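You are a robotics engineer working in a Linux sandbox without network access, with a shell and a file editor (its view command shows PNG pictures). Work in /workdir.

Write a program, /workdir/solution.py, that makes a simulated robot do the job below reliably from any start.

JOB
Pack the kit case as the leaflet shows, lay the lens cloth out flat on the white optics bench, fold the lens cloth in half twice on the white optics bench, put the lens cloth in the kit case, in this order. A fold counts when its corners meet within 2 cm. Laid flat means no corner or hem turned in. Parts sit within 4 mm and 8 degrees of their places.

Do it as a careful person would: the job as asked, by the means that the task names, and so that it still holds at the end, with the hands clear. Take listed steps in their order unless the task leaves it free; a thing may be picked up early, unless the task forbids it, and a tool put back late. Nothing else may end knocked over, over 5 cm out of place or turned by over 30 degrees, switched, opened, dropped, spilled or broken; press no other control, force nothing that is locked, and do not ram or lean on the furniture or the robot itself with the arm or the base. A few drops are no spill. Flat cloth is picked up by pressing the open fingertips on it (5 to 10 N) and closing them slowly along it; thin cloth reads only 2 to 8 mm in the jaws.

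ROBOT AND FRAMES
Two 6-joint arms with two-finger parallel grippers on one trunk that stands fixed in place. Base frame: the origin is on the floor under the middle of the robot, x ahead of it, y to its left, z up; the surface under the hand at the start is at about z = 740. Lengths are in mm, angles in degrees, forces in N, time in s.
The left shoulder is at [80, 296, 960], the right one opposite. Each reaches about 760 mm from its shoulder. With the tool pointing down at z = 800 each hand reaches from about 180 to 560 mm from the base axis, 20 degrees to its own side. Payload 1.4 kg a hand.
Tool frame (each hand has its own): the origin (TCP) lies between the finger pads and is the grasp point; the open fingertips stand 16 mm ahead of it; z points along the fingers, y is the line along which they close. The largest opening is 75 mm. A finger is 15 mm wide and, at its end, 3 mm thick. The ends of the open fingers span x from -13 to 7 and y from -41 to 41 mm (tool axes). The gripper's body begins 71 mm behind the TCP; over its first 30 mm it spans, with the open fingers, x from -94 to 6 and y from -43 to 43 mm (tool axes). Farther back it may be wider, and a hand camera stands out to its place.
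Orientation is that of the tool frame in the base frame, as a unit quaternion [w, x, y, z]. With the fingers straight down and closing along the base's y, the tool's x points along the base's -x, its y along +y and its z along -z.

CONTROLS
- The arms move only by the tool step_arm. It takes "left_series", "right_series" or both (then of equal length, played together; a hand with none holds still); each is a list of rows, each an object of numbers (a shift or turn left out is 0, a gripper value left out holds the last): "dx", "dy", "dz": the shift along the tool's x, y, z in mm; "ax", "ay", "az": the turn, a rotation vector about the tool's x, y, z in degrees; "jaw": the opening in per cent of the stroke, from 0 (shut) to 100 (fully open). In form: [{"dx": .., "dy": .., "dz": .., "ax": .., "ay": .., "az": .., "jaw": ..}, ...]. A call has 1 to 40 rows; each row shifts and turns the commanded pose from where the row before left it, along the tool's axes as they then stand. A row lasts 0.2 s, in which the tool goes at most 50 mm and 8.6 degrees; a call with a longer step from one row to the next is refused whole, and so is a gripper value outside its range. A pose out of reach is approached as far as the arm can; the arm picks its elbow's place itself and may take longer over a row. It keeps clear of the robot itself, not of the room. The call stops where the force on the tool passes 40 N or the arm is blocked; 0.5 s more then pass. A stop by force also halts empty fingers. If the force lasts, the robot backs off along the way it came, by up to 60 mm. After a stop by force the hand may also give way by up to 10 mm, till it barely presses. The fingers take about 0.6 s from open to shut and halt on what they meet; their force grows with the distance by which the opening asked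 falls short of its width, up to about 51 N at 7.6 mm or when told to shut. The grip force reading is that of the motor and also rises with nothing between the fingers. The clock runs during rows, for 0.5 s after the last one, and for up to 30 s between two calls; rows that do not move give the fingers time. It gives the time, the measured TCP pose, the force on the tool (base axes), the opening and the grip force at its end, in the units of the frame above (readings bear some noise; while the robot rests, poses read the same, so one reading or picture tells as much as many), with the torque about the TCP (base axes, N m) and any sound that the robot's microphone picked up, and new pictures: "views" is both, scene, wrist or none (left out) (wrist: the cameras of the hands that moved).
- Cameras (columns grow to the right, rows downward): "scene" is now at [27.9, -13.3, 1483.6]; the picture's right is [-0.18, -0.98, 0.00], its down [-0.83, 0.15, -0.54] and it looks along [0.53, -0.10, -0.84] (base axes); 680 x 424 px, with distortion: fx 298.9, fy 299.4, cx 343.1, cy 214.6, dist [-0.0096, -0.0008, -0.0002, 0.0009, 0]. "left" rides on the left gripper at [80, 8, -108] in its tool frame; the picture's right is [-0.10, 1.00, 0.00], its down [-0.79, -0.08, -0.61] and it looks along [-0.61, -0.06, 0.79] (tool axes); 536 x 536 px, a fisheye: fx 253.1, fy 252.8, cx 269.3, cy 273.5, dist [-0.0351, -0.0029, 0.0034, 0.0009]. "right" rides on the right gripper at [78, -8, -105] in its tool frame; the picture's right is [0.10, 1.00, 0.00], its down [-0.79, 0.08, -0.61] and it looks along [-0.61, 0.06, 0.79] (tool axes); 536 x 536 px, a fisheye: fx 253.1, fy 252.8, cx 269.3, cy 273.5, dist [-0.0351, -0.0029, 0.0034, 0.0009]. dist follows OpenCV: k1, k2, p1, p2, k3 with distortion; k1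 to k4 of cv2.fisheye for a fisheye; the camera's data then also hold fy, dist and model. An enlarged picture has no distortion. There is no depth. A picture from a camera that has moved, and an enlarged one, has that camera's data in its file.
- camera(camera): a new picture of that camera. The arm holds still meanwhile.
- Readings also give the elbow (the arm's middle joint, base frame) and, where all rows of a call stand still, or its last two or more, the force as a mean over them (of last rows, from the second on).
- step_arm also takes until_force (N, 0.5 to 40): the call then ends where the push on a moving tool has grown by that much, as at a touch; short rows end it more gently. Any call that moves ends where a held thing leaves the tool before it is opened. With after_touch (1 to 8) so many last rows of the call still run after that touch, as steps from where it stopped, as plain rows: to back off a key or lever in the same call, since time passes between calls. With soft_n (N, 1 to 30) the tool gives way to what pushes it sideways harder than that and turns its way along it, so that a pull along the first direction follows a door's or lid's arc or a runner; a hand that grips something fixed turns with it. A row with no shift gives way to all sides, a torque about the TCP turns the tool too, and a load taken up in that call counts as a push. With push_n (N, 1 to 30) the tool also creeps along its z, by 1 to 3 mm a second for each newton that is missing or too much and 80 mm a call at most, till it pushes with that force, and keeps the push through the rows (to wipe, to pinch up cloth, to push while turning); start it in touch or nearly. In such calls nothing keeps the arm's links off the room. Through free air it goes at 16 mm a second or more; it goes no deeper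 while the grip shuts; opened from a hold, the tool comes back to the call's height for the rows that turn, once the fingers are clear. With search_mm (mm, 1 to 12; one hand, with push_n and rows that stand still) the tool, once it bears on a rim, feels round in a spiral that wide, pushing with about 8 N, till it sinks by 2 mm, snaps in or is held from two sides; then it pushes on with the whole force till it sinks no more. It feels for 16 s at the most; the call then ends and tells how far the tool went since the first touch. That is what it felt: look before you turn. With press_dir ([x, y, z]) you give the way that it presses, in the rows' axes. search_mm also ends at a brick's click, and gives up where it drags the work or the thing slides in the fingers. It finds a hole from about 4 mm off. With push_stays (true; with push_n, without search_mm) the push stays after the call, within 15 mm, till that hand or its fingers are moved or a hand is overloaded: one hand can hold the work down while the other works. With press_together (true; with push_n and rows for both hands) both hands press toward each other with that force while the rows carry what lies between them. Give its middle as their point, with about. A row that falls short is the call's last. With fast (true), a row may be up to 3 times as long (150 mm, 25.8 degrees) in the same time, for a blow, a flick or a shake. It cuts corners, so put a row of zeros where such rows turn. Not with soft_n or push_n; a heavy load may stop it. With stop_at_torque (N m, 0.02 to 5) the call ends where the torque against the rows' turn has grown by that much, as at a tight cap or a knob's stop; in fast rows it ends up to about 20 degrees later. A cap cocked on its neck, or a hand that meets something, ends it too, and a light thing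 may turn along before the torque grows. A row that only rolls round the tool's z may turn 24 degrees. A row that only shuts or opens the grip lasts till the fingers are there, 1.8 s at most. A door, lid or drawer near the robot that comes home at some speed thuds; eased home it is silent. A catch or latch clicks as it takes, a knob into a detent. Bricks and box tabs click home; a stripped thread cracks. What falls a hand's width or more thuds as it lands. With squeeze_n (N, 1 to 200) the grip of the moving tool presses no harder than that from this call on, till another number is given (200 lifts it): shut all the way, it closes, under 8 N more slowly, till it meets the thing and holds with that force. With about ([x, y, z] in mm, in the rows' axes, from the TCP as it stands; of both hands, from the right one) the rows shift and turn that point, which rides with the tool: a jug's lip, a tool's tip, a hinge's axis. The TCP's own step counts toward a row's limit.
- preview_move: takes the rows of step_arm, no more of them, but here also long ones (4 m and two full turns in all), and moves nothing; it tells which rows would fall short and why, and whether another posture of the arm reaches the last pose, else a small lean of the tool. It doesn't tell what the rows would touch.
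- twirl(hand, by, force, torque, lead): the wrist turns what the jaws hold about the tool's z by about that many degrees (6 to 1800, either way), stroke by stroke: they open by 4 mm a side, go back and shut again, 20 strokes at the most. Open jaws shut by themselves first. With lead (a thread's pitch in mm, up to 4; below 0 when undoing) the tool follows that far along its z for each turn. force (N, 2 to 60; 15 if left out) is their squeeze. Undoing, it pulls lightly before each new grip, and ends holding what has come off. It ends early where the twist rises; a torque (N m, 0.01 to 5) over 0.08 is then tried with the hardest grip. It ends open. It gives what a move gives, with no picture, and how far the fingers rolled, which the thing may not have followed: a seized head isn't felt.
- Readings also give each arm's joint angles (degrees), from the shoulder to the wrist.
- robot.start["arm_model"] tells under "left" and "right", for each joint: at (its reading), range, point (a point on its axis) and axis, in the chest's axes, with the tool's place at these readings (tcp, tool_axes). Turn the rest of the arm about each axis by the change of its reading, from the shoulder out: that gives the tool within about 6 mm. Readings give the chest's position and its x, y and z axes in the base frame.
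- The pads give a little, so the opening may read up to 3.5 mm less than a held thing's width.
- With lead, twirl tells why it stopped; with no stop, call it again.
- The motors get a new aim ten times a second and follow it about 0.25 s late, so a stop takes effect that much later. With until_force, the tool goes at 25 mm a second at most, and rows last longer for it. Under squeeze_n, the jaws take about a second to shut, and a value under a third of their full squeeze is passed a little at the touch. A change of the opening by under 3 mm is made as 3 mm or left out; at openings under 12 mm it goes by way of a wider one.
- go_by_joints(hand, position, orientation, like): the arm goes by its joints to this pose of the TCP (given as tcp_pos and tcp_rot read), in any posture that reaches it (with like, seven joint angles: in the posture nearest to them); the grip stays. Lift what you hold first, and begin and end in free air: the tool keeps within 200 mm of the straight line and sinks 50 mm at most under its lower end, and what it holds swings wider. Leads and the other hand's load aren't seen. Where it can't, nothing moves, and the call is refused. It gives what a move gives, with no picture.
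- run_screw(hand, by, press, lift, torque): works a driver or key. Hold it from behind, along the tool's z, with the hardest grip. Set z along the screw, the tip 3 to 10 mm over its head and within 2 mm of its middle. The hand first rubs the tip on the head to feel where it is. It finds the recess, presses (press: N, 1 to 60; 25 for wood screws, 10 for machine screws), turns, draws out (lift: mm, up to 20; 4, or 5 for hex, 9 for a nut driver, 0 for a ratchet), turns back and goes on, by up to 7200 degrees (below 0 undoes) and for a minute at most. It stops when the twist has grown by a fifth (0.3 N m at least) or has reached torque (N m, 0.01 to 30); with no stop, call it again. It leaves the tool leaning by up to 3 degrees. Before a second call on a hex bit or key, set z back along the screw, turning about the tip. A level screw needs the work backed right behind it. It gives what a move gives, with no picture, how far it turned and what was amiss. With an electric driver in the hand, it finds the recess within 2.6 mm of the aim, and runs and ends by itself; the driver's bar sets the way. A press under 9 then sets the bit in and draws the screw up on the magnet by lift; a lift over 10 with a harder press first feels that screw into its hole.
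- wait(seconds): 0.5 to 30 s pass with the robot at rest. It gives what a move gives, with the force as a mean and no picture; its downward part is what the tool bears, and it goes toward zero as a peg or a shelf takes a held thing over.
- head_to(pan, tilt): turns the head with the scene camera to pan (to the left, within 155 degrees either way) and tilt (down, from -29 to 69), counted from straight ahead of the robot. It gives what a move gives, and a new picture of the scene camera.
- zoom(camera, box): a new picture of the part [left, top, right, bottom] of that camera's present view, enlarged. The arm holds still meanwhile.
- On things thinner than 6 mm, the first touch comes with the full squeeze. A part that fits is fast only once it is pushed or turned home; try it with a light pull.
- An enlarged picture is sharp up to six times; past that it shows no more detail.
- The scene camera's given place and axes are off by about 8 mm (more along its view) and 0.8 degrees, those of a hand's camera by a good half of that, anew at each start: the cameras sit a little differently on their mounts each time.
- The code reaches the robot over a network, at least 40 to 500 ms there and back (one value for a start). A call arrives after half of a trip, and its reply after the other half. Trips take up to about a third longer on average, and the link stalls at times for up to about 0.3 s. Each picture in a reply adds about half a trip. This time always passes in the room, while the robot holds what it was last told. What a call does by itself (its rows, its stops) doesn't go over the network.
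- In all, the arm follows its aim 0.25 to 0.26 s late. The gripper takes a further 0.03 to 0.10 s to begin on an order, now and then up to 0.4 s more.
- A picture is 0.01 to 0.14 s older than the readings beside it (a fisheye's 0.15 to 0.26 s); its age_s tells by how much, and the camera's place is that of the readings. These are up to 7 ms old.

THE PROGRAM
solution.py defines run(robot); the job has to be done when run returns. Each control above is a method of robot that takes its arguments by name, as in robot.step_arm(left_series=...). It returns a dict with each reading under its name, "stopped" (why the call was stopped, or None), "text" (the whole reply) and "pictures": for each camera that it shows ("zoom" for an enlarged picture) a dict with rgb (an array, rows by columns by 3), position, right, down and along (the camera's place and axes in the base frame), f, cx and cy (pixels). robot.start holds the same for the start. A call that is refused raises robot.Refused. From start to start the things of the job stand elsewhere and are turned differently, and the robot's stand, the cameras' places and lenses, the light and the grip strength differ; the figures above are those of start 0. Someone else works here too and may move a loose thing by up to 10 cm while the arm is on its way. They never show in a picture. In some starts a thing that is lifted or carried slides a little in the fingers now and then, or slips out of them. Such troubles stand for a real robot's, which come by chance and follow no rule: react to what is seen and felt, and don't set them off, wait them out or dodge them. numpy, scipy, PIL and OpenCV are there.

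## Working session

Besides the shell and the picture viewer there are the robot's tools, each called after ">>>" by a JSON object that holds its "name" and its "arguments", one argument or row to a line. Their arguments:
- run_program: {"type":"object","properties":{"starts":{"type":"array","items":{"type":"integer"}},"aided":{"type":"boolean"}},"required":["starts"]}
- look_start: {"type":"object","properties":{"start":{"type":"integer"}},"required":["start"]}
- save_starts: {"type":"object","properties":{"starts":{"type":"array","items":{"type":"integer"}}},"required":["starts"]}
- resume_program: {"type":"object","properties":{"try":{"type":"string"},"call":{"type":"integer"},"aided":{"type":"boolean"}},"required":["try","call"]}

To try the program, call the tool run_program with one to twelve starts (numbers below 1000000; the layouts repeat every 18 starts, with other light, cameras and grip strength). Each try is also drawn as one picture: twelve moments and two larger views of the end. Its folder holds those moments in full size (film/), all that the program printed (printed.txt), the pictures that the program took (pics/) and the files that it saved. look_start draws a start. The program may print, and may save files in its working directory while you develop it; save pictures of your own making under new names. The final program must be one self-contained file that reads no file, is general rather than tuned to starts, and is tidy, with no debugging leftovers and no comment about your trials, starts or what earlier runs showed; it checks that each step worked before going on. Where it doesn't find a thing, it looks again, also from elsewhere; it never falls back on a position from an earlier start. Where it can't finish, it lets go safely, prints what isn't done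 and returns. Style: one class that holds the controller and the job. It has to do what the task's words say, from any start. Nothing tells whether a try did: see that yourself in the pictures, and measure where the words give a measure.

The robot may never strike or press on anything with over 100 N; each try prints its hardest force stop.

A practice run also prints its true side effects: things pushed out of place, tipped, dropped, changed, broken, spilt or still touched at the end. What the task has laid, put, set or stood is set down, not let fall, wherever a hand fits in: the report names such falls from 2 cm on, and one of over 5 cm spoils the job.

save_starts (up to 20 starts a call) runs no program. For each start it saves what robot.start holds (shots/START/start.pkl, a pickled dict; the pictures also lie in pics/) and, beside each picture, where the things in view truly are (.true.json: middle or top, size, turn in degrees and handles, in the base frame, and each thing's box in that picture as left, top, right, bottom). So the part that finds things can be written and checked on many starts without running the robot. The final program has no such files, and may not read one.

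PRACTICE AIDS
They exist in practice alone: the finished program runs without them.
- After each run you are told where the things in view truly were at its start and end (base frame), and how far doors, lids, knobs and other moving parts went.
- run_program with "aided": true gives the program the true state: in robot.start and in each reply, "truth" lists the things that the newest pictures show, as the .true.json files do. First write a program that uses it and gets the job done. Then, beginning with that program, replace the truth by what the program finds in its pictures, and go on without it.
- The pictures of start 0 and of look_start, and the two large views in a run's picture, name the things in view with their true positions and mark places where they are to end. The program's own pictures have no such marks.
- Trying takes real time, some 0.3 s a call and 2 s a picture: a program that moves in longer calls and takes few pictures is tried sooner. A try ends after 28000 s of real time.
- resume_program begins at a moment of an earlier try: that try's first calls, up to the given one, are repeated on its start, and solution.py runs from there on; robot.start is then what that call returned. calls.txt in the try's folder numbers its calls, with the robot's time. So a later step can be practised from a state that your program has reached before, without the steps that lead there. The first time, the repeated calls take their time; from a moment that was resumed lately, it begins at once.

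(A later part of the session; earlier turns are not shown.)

View /workdir/dev/m.png

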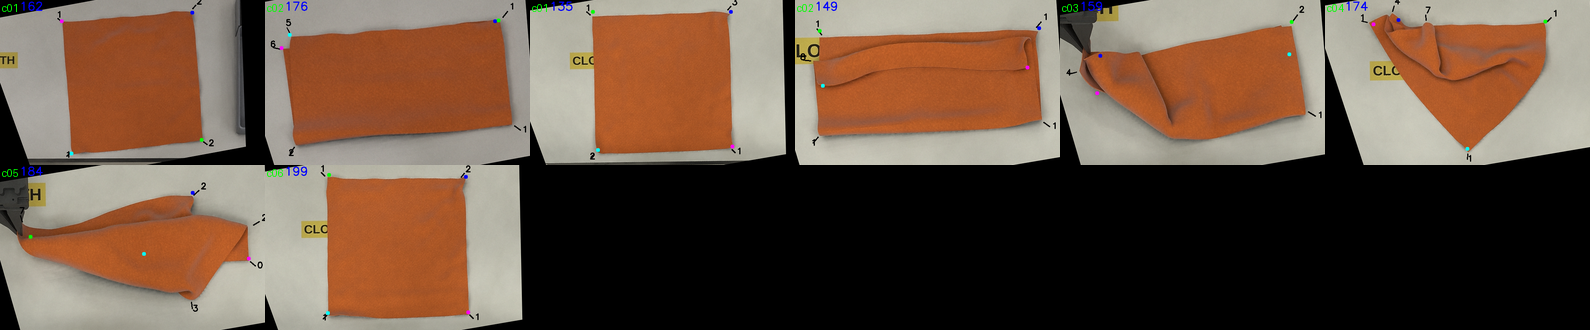

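```bash
cd /workdir; wc -l src/*.py; cat src/00_head.py src/60_cloth.py src/80_fold.py
```

```text
  291 src/00_head.py
  376 src/10_core.py
  141 src/20_motion.py
  119 src/30_find.py
  242 src/40_pack.py
  102 src/50_see_cloth.py
  111 src/60_cloth.py
  108 src/70_spread.py
  104 src/80_fold.py
   42 src/90_run.py
 1636 total
"""Packs the vision kit, then spreads the lens cloth, folds it twice and stows it in the case.

The arms' readings are off by degrees, so one Kalman filter holds the errors of arms and cameras
together with the poses of all things. It is fed with outlines seen in the pictures.
Lengths are in mm and angles in degrees, joint angles in radians. Poses are 4 x 4 matrices.
"""
import functools
import itertools
from collections import namedtuple

import cv2
import numpy as np
from scipy import ndimage

BENCH = 740.0
SIDE = {"left": 1, "right": -1}
OTHER = {"left": "right", "right": "left"}
UP = np.array([0.0, 0.0, 1.0])


def unit(v):
    v = np.asarray(v, float)
    return v / (np.linalg.norm(v, axis=-1, keepdims=True) + 1e-12)


def length(v):
    return np.linalg.norm(v, axis=-1)


def heading(v):
    return np.degrees(np.arctan2(v[1], v[0]))


def toward(angle):
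    return np.array([np.cos(np.radians(angle)), np.sin(np.radians(angle)), 0.0])


def wrap(angle, period=360.0):
    return (angle + period / 2) % period - period / 2


def crossing(a, along_a, b, along_b):
    """Where two level lines meet."""
    return a + along_a * np.cross(b - a, along_b)[2] / (np.cross(along_a, along_b)[2] + 1e-9)


def line_through(points):
    """A point on, and the direction of, the level line that fits these points best."""
    dx, dy, x, y = cv2.fitLine(points[:, :2].astype(np.float32), cv2.DIST_L1, 0, 0.01, 0.01).ravel()
    return np.array([x, y, points[0, 2]]), np.array([dx, dy, 0.0])


def stretch(loop, first, last):
    """The points of a closed outline from one index on to another."""
    return np.roll(loop, -first, 0)[:max((last - first) % len(loop), 8)]


def at_height(point, z):
    return np.array([point[0], point[1], z], float)


def turn(vector):
    return cv2.Rodrigues(np.radians(np.asarray(vector, float)))[0]


def turn_vector(matrix):
    return np.degrees(cv2.Rodrigues(np.ascontiguousarray(matrix))[0].ravel())


def frame(position=(0, 0, 0), axes=None):
    pose = np.eye(4)
    pose[:3, 3] = position
    if axes is not None:
        pose[:3, :3] = axes
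    return pose


def nudge(six):
    return frame(six[:3], turn(six[3:]))


def inverse(pose):
    return frame(-pose[:3, 3] @ pose[:3, :3], pose[:3, :3].T)


def apply(pose, points):
    return np.asarray(points, float) @ pose[:3, :3].T + pose[:3, 3]


def shifted(pose, shift):
    return frame(pose[:3, 3] + shift, pose[:3, :3])


def gap(start, end):
    """The shift and the turn, in base axes, that lead from one pose to another."""
    return end[:3, 3] - start[:3, 3], turn_vector(end[:3, :3] @ start[:3, :3].T)


def blend(start, end, share):
    shift, twist = gap(start, end)
    return frame(start[:3, 3] + share * shift, turn(share * twist) @ start[:3, :3])


def tool_axes(yaw, tilt=0.0, roll=0.0):
    """Fingers down; tilt swings their tips toward the heading yaw, roll to the left of it."""
    return turn(UP * yaw) @ turn([roll, 0, 0]) @ turn([0, 180 - tilt, 0])


def ring(radius, z):
    angles = np.linspace(0, 2 * np.pi, 32, endpoint=False)
    return np.c_[radius * np.cos(angles), radius * np.sin(angles), np.full(32, z)]


def box(xs, ys, zs):
    return np.array(list(itertools.product(xs, ys, zs)), float)


def filled(piece):
    """Points all over a convex piece."""
    pairs = np.array(list(itertools.combinations(piece, 2)))
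    return np.concatenate([piece] + [share * pairs[:, 0] + (1 - share) * pairs[:, 1] for share in (0.25, 0.5, 0.75)])


def outside_box(points, low, high):
    """How far points lie outside of a box; below 0 they are inside."""
    beyond = np.maximum(np.asarray(low) - points, points - np.asarray(high))
    return length(beyond.clip(0)) + beyond.max(-1).clip(max=0)


# Things are unions of convex pieces. Their origin is the middle of the underside.
SHAPES = {
    "case": [box((-148, 148), (-110, 110), (0, 34))],
    "camera": [box((-14.4, 14.4), (-14.4, 14.4), (0, 37.9)), np.r_[ring(13.7, 38), ring(13.7, 50)]],
    "lens": [np.r_[ring(16.6, 0), ring(17.05, 30), ring(17.05, 44), ring(14.2, 50)]],
    "dust cap": [np.r_[ring(17.1, 0), ring(17.1, 15), ring(16.1, 16)]],
    "lens cap": [np.r_[ring(18, 0), ring(18, 15), ring(17, 16)]],
}
# The straight stretches of the case's rim: middle of the outer edge, heading outward, half length.
CASE_RIM = [((148, 0), 0, 106), ((110, 110), 90, 34), ((110, -110), -90, 34), ((-38, 109.7), 90, 98),
            ((-38, -109.7), -90, 98), ((-147.7, 0), 180, 98), ((71.7, 0), 0, 98)]
PARTS = ("camera", "lens", "dust cap", "lens cap")
CAPS = {"dust cap": "camera", "lens cap": "lens"}
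HEIGHT = {name: max(piece[:, 2].max() for piece in pieces) for name, pieces in SHAPES.items()}
# Where each part belongs: on which thing, and where in that thing's frame.
SEATS = {"camera": ("case", (108, 53.5, 4)), "lens": ("case", (108, -53.5, 4)),
         "dust cap": ("camera", (0, 0, 46)), "lens cap": ("lens", (0, 0, 44))}
DEPTH = {"camera": 24, "lens": 24, "dust cap": 4, "lens cap": 6}
TRAY = (-38, 0, 4)
FOAM = 28.0
CLOTH = 290.0
INSET = (16, 20)
ARC = [((60, ((155, 128), (100, 108))), (30, ((58, 72), (33, 38))))] * 2
WIDTH = {"camera": 29, "lens": 34, "dust cap": 34, "lens cap": 36}
HUES = {"lens cap": (0, 11), "cloth": (21, 9), "dust cap": (46, 12), "camera": (220, 18)}

# Coarse brightness patterns in cells of 30 mm: the leaflet's print and the case amid the bench.
LEAFLET_PRINT = ("88888888888889 89869968977985 97799999999988 84477585489678 75686556567557 "
                 "78768778777668 88878435883369 86786443884469 64674447884468 65578768875578")
CASE_PRINT = "999999999 " + "911111119 " * 3 + "933333339 " * 7 + "777777777 999999999"
LEAFLET_SLOPE = np.array([0.454, 0, 0.891])

# The gripper in its tool frame; a finger's y counts from its pad outward.
FINGER_END = np.r_[box((-5.5, 5.5), (0.2, 2), (16,)), box((-8, 7), (0.2, 2.5), (14,)),
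                   box((-31,), (1.1, 6.9), (-9,)), box((7,), (0.2, 6.9), (-9,))]
FINGER_ROOT = np.r_[box((-33, 8), (-1, 8), (-8,)), box((-94, 8), (-1, 35), (-70,))]
GRIPPER = [box((-96, 10), (-50, 50), (-105, -68)), box((-80, -10), (-34, 34), (-200, -100))]
TIP = np.array([0.0, 0.0, 16.0])
SHOULDER = np.array([60.0, 300.0, 960.0])
LINKS = (264.0, 252.3, 74.0)
WRIST_TO_TCP = np.array([44.5, 0.0, 166.2])
STIFFNESS = np.array([80e3, 80e3, 80e3, 10e3, 10e3, 10e3])  # N mm per radian
MID_POSTURE = np.array([0.0, 0.5, 1.2, 0.9, 0.0, 0.0])


def joints(hand, pose):
    """Joint angles for a tool pose: yaw, three pitches, wrist swing and roll."""
    x, z = pose[:3, 0], pose[:3, 2]
    wrist = apply(pose, -WRIST_TO_TCP) - SHOULDER * [1, SIDE[hand], 1]
    yaw = np.arctan2(wrist[1], wrist[0])
    out = np.array([np.cos(yaw), np.sin(yaw), 0])
    across = np.array([-out[1], out[0], 0])
    last = np.arctan2(z @ out, z[2]) % (2 * np.pi)
    reach, rise = wrist @ out - 20 - LINKS[2] * np.sin(last), wrist[2] - LINKS[2] * np.cos(last)
    upper, fore = LINKS[:2]
    elbow = np.arccos(np.clip((reach ** 2 + rise ** 2 - upper ** 2 - fore ** 2) / (2 * upper * fore), -1, 1))
    lift = np.arctan2(reach, rise) - np.arctan2(fore * np.sin(elbow), upper + fore * np.cos(elbow))
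    unrolled = np.cos(last) * out - np.sin(last) * UP
    roll = np.arctan2(-unrolled @ pose[:3, 1], unrolled @ x)
    return np.array([yaw, lift, elbow, last - lift - elbow, np.arcsin(np.clip(z @ across, -1, 1)), roll])


def chain(hand, q):
    """The tool pose for these joint angles, and a point and the axis of each joint."""
    out = np.array([np.cos(q[0]), np.sin(q[0]), 0])
    across = np.array([-out[1], out[0], 0])
    points = [SHOULDER * [1, SIDE[hand], 1]]
    points.append(points[0] + 20 * out)
    for pitch, link in zip(np.cumsum(q[1:4]), LINKS):
        along = np.sin(pitch) * out + np.cos(pitch) * UP
        points.append(points[-1] + link * along)
    x = np.cos(pitch) * out - np.sin(pitch) * UP
    y, z = np.cos(q[4]) * across - np.sin(q[4]) * along, np.cos(q[4]) * along + np.sin(q[4]) * across
    axes = np.array([np.cos(q[5]) * x + np.sin(q[5]) * y, np.cos(q[5]) * y - np.sin(q[5]) * x, z]).T
    pose = frame(points[-1] + axes @ WRIST_TO_TCP, axes)
    return pose, np.array(points + points[-1:]), np.array([UP, across, across, across, -x, z])


def slack(hand, pose):
    """How many degrees the tightest joint is from its limit in this pose, or the wrist from the trunk."""
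    q = np.degrees(joints(hand, pose))
    off_trunk = max(apply(pose, -WRIST_TO_TCP)[0] - 238, pose[2, 3] - 940) / 2
    return min(q[2] - 18, 152 - q[2], q[1] + 60, 86 - abs(q[3]), 80 - abs(q[4]), 115 - abs(q[5]), off_trunk)


def to_pixels(view, points):
    """Projects points that are given in the camera's own frame."""
    x, y, z = np.moveaxis(points, -1, 0)
    k = view.get("dist", (0, 0, 0, 0))
    radius = np.hypot(x, y) + 1e-9
    if view.get("model") == "fisheye":
        t = np.minimum(np.arctan2(radius, z), 1.6)
        scale = t * (1 + k[0] * t ** 2 + k[1] * t ** 4 + k[2] * t ** 6 + k[3] * t ** 8) / radius
    else:
        t = np.minimum(radius / np.maximum(z, 1e-3), 2.0)
        scale = t * (1 + k[0] * t ** 2 + k[1] * t ** 4) / radius
    return np.stack([view["cx"] - 0.5 + view["f"] * x * scale,
                     view["cy"] - 0.5 + view.get("fy", view["f"]) * y * scale], -1)


def to_rays(view, pixels):
    """Unit rays through pixels, in the camera's own frame."""
    pixels = np.asarray(pixels, float)
    x = (pixels[..., 0] + 0.5 - view["cx"]) / view["f"]
    y = (pixels[..., 1] + 0.5 - view["cy"]) / view.get("fy", view["f"])
    fisheye = view.get("model") == "fisheye"
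    k = view.get("dist", (0, 0, 0, 0))
    t = radius = np.hypot(x, y) + 1e-9
    for _ in range(6):
        t = radius / (1 + k[0] * t ** 2 + k[1] * t ** 4 + fisheye * (k[2] * t ** 6 + k[3] * t ** 8))
    angle = t if fisheye else np.arctan(t)
    return np.stack([x / radius * np.sin(angle), y / radius * np.sin(angle), np.cos(angle)], -1)


def in_picture(view, pixels, margin=4):
    size = np.array(view["rgb"].shape[1::-1])
    inside = ((pixels > margin) & (pixels < size - 1 - margin)).all(-1)
    if view.get("model") == "fisheye":
        inside &= length(pixels - [view["cx"], view["cy"]]) < size[0] / 2 - 6 - margin
    return inside


def sample(image, pixels, order=1):
    return ndimage.map_coordinates(image, [pixels[..., 1], pixels[..., 0]], order=order, mode="nearest")


def blur(image, sigma):
    return cv2.GaussianBlur(np.asarray(image, np.float32), (0, 0), sigma)


def disc(radius):
    return cv2.getStructuringElement(cv2.MORPH_ELLIPSE, (2 * int(radius) + 1,) * 2)


def coloured(view, name):
    """Which pixels have the colour of this thing."""
    if "hsv" not in view:
        view["hsv"] = cv2.split(cv2.cvtColor(blur(view["rgb"] / 255.0, 0.6), cv2.COLOR_RGB2HSV))
    hue, saturation, value = view["hsv"]
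    if name in HUES:
        return (np.abs(wrap(hue - HUES[name][0])) < HUES[name][1]) & (saturation > 0.42) & (value > 0.1)
    white = np.percentile(value[::4, ::4], 85)
    return value < 0.36 * white if name == "lens" else (value > 0.6 * white) & (saturation < 0.27)


def grid(xs, ys, z=BENCH):
    return np.stack(np.meshgrid(xs, ys, [z], indexing="ij"), -1)[:, :, 0].astype(float)


def silhouette(corners):
    """The corners of a convex piece that lie on its outline as seen from the origin, in order."""
    axis = unit(unit(corners).mean(0))
    right = unit(np.cross([0.01, 1, 0.02], axis))
    flat = np.c_[corners @ right, corners @ np.cross(axis, right)] / np.maximum(corners @ axis, 1)[:, None]
    return cv2.convexHull((1000 * flat).astype(np.float32), returnPoints=False)[:, 0]


def beyond_outline(rim, rays):
    """The angle (radians) by which rays pass outside of an outline; below 0 they hit the piece."""
    return -(rays @ unit(np.cross(rim, np.roll(rim, -1, 0))).T).min(-1)



    # ------------------------------------------------------------------ handling cloth

    def tip(self, hand):
        return apply(self.pose(hand), TIP)

    def yaw(self, hand):
        return wrap(heading(self.pose(hand)[:3, 1]) - 90)

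    def holds_cloth(self, hand):
        return 0.9 < self.opening(hand) < 15 and self.reply[hand + "_grip_force"] > 2

    def upright(self, hand, point, yaw, roll=0, span=0, least_tilt=0):
        """A pose with the fingertips side by side at a point, tilted no more than is needed, or None."""
        body, other = self.hand_points(hand, span), OTHER[hand]
        neighbour = apply(self.pose(other), np.r_[self.hand_points(other, 0)[::5], [-WRIST_TO_TCP]])
        for tilt in np.arange(least_tilt, 43, 3):
            axes = tool_axes(yaw, tilt, roll)
            pose = frame(point - axes @ TIP + 6 * abs(axes[2, 0]) * UP, axes)
            if self.first_in_reach(hand, [pose], 5) is not None:
                points = apply(pose, body)
                wrists = length(apply(pose, -WRIST_TO_TCP) - neighbour[-1])
                if self.clearance(points) > 4 and wrists > 175 and length(points[::5, None] - neighbour).min() > 45 - least_tilt:
                    return pose
        return None

    def pinch_pose(self, hand, grasp):
        """The pose in which a hand begins to shut: the inner finger rests on the cloth, the outer on the bench."""
        spot, out, yaw, span, least_tilt = grasp
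        middle = self.ground(spot) + UP + span / 2 * toward(out)
        return self.upright(hand, middle, yaw, 3.5 * np.sign(wrap(yaw - out)), span, least_tilt)

    def choose_pinch(self, hand, spot, out, swings, yaws=(90, -90), span=48, least_tilt=0):
        """The most upright pinch at a spot, turned by one of the swings from the heading out, or None."""
        options = []
        for swing, yaw in itertools.product(swings, yaws):
            room = (spot[0] - self.front_edge - 6) / max(-toward(out + swing)[0], 0.01)
            grasp = Pinch(spot, out + swing, out + swing + yaw, np.clip(room, 28, span), least_tilt)
            pose = self.pinch_pose(hand, grasp)
            if pose is not None:
                twist = abs(np.degrees(joints(hand, pose)[5]))
                options.append((max(np.degrees(np.arccos(-pose[2, 2])), 12) + 0.3 * abs(swing) + 0.03 * twist, grasp))
        return min(options, key=lambda option: option[0])[1] if options else None

    def hover(self, grasps, **options):
        """Brings open hands over the places of their pinches, and gives the poses in which these begin."""
        poses = {hand: grasp and self.pinch_pose(hand, grasp) for hand, grasp in grasps.items()}
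        if any(pose is None for pose in poses.values()):
            raise Setback("a hand cannot get at the cloth")
        far = max(length((pose[:3, 3] - self.place(hand))[:2]) for hand, pose in poses.items()) > 40
        ways = {hand: [shifted(pose, lift * UP) for lift in (100, 55)[not far:]] for hand, pose in poses.items()}
        self.travel(ways, jaw=min(grasp.span for grasp in grasps.values()), **options)
        return poses

    def pinch(self, grasps, farther, force=7.5):
        """Presses the open fingertips on the cloth and closes them slowly; a hand that got nothing reaches farther in."""
        for _ in range(3):
            span = min(grasp.span if grasp else 0 for grasp in grasps.values())
            poses = self.hover({hand: grasp and grasp._replace(span=span) for hand, grasp in grasps.items()})
            self.travel({hand: [shifted(pose, 24 * UP)] for hand, pose in poses.items()})
            self.move({hand: [pose] for hand, pose in poses.items()}, pace=10, relative=True)
            self.press(poses, TIP, [force])
            steps = {hand: [] for hand in poses}
            shares = np.r_[np.linspace(1, 0, int(span / 3.9) + 1), np.zeros(5)]
            for hand, (row, share) in itertools.product(poses, enumerate(shares)):
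                pose = shifted(poses[hand], -0.4 * span * (1 - share) * toward(grasps[hand].out))
                load = -force * UP * min((len(shares) - 1 - row) / 3, 1)
                steps[hand].append(self.loaded(hand, self.command_for(hand, pose), TIP, load))
            self.play(steps, span * shares, squeeze_n=200)
            grasps = {hand: grasp._replace(spot=grasp.spot - farther * toward(grasp.out))
                      for hand, grasp in grasps.items() if not self.holds_cloth(hand)}
            if not grasps:
                return
            self.rise(grasps, BENCH + 50, pace=8, jaw=20)
        raise Setback("the fingers did not get hold of the cloth")

    def pinch_by_sight(self, corners, plan):
        """Each hand looks at its corners from close by; plan(hand, corners) gives the pinch."""
        self.hover({hand: plan(hand, own) for hand, own in corners.items()}, rest=1, views="wrist")
        seen = {hand: self.sight(self.view(self.reply, hand), own, 14) for hand, own in corners.items()}
        if all(new is old for hand in corners for new, old in zip(seen[hand], corners[hand])):
            raise Setback("the cloth is not where it was")
        self.pinch({hand: plan(hand, own) for hand, own in seen.items()}, 5)

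    @staticmethod
    def tilt_apart(apart):
        """The least tilt that keeps two hands clear of each other, if they face each other this far apart."""
        return np.clip((272 - apart) / 4.8, 0, 36)

    def tilted(self, hand, point, yaw, least_tilt):
        """A pose with the fingertips at a point, tilted or leant as the reach needs."""
        bearing = heading(point - SHOULDER * [1, SIDE[hand], 1])
        yaw = bearing + np.clip(yaw - bearing, -102, 102)
        poses = [frame(point, tool_axes(yaw, tilt)) @ frame(-TIP) for tilt in np.arange(max(least_tilt, 6), 38, 3)]
        pose = self.first_in_reach(hand, poses, 5)
        far = length(point - SHOULDER * [1, SIDE[hand], 1]) > 450
        return self.leaning(hand, poses[-1 if far else 0], 5) if pose is None else pose

    def lead(self, ways, pace=30, least_tilt=0, **options):
        """Leads fingertips that hold cloth through lists of points, each with a yaw."""
        paths = {hand: [self.tilted(hand, point, yaw, least_tilt) for point, yaw in way] for hand, way in ways.items()}
        self.travel(paths, pace=pace, **options)
        if not all(map(self.holds_cloth, ways)):
            raise Setback("the cloth slipped out of the fingers")

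    def lift(self, hands, by):
        self.travel({hand: [shifted(self.pose(hand), by * UP)] for hand in hands}, pace=18)

    def open_and_rise(self, hands):
        self.grip(hands, 8, 16, 24, 36)
        self.lift(hands, 70)

    # ------------------------------------------------------------------ folding and stowing the cloth

    def fold(self, view, sheet):
        """Both hands draw the cloth nearer by its near hem, then bring that over onto the far one.

        The height of the arc sets the crease. The hands keep to the cloth's own axis, for it slides easily.
        """
        if not self.take_near_hem([sheet[1:3]], INSET[self.folds]):
            raise Setback("the hands cannot get at the near hem")
        ahead, starts = self.axis(sheet), {hand: at_height(self.tip(hand), BENCH) for hand in SIDE}
        least_tilt = self.tilt_apart(length(starts["left"] - starts["right"]))
        def both(way, **options):
            return self.lead({hand: [(starts[hand] + run * toward(ahead) + z * UP, ahead - 90 * side) for run, z in way]
                              for hand, side in SIDE.items()}, least_tilt=least_tilt, rest=1, views="wrist", **options)
        back = max(265, self.front_edge - 25) - min(start[0] for start in starts.values())
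        both([(back / 2, 25), (back, 110)], pace=15)
        far = back + 220
        for radius, way in ARC[self.folds]:
            guesses = {hand: Corner(starts[hand] + far * toward(ahead) + 15 * side * toward(ahead + 90), ahead + 45 * side, 0)
                       for hand, side in SIDE.items()}
            far += np.mean([(self.sight(self.view(self.reply, hand), [guess], radius)[0].tip - guess.tip) @ toward(ahead)
                            for hand, guess in guesses.items()])
            both([(far - short, z) for short, z in way], pace=16)
        self.open_and_rise(SIDE)
        self.crease = ahead + 180

    def slide(self, sheet, goal, by):
        """Both hands press on the folded cloth and turn it while they move its middle to the goal."""
        tips = np.array([corner.tip for corner in sheet])
        middle, axes = tips.mean(0), turn(self.axis(sheet) * UP)
        reach = np.minimum(np.abs((tips - middle) @ axes).mean(0) - 27, 90) * [1, 1, 0]
        arm = max((axes @ (reach * signs) for signs in box((1, -1), (1, -1), (0,))), key=lambda v: v @ toward(90 - by / 2))
        ways = {}
        for hand, side in SIDE.items():
            bearing = heading((middle + goal) / 2 - SHOULDER * [1, side, 1])
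            yaw = bearing + np.clip(wrap(heading(-side * arm) + by / 2 - bearing), -48, 48)
            shares = np.linspace(0, 1, 16)
            points = [at_height(middle + share * (goal - middle) + side * turn(share * by * UP) @ arm, BENCH + 5) for share in shares]
            ways[hand] = [self.tilted(hand, point, yaw + (share - 0.5) * by, self.tilt_apart(2 * length(arm)))
                          for point, share in zip(points, shares)]
        self.travel({hand: [shifted(way[0], lift * UP) for lift in (100, 25)] for hand, way in ways.items()}, jaw=30)
        self.move({hand: way[:1] for hand, way in ways.items()}, pace=10, relative=True)
        self.follow({hand: [self.loaded(hand, self.command_for(hand, pose), TIP, -5 * UP) for pose in way]
                     for hand, way in ways.items()}, 10, rest=1)
        self.press({hand: self.pose(hand) for hand in SIDE}, TIP, [4, 0])
        self.lift(SIDE, 70)
        self.crease += by

    def stow(self, view, sheet):
        """Draws the folded cloth by its spine over the tray's wall; if it hung free, its inner half would fall out."""
        def plan(hand, corners):
            near, far = (corner.tip for corner in corners)
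            out = heading(far - near) - 90
            return self.choose_pinch(hand, (near + far) / 2 - 25 * toward(out), out, (0, 12, -12), (90,), 45)
        self.look_for()
        self.pinch_by_sight({"right": [sheet.near_right, sheet.far_right]}, plan)
        tray = self.pose("case") @ frame(TRAY)
        ahead, start = heading(tray[:3, 0]), apply(inverse(tray), self.tip("right"))
        way = [start + 12 * UP] + [(0, y, z) for y, z in ((240, 22), (165, 32), (130, 58), (80, 58), (40, 51), (-10, 41), (-55, 18))
                                   if y < start[1] - 10]
        self.lead({"right": [(apply(tray, point), ahead) for point in way]}, pace=18)
        self.open_and_rise(["right"])

    def out_of_place(self, sheet):
        """Where the folded cloth has to go and by how much it has to turn for the next step, or None if it lies well."""
        self.crease += wrap(self.axis(sheet) - self.crease, 90)
        tray = apply(self.pose("case"), TRAY)
        x, facing = (self.work_place()[0] + CLOTH / 2, 90) if self.folds == 1 else (tray[0], -90)
        goal, by = np.array([x, max(self.case_side() + 150, 0), BENCH]), wrap(facing - self.crease)
        miss = np.abs(goal - np.mean([corner.tip for corner in sheet], 0))
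        return (goal, 1.06 * by) if abs(by) > 12 or miss[0] > 18 * self.folds or miss[1] > 45 else None

    def put_cloth_away(self):
        """Looks at the cloth after every step, and takes the step that its state calls for."""
        smoothed = False
        for _ in range(24):
            view = self.look_at_cloth()
            sheet = self.sheet(view)
            folds = self.count_folds(view, sheet)
            self.folds = -1 if folds is None or folds > self.folds + 1 else folds
            if self.folds == 2 and self.over_tray(self.hem(view)[0], 8):
                return
            curled = [corner for corner in sheet if corner.flaw > 9] if self.folds == 0 and not smoothed else []
            smoothed = len(curled) > 0
            shift = self.out_of_place(sheet) if self.folds > 0 else None
            for corner in curled:
                self.smooth(corner)
            if shift:
                self.slide(sheet, *shift)
            elif not smoothed:
                (self.spread, self.fold, self.fold, self.stow)[self.folds + 1](view, sheet)
        raise Setback("the cloth does not stay in shape")

    def drop_off(self, hands):
        """Lays cloth that these hands hold down well inside of the bench, with one hand alone."""
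        keeper = min(hands, key=lambda hand: -SIDE[hand])
        if self.tip(keeper)[0] < self.front_edge + 60 and len(hands) == 2:
            self.lead({hand: [(self.tip(hand) + [90, 0, 40], self.yaw(hand))] for hand in hands})
        self.grip([OTHER[keeper]], 20, 40)
        self.park([OTHER[keeper]])
        self.trail(keeper, 0)
        self.lead({keeper: [(at_height(self.tip(keeper) + [0, 15 * SIDE[keeper], 0], BENCH + 35), 0)]})
        self.open_and_rise([keeper])
```

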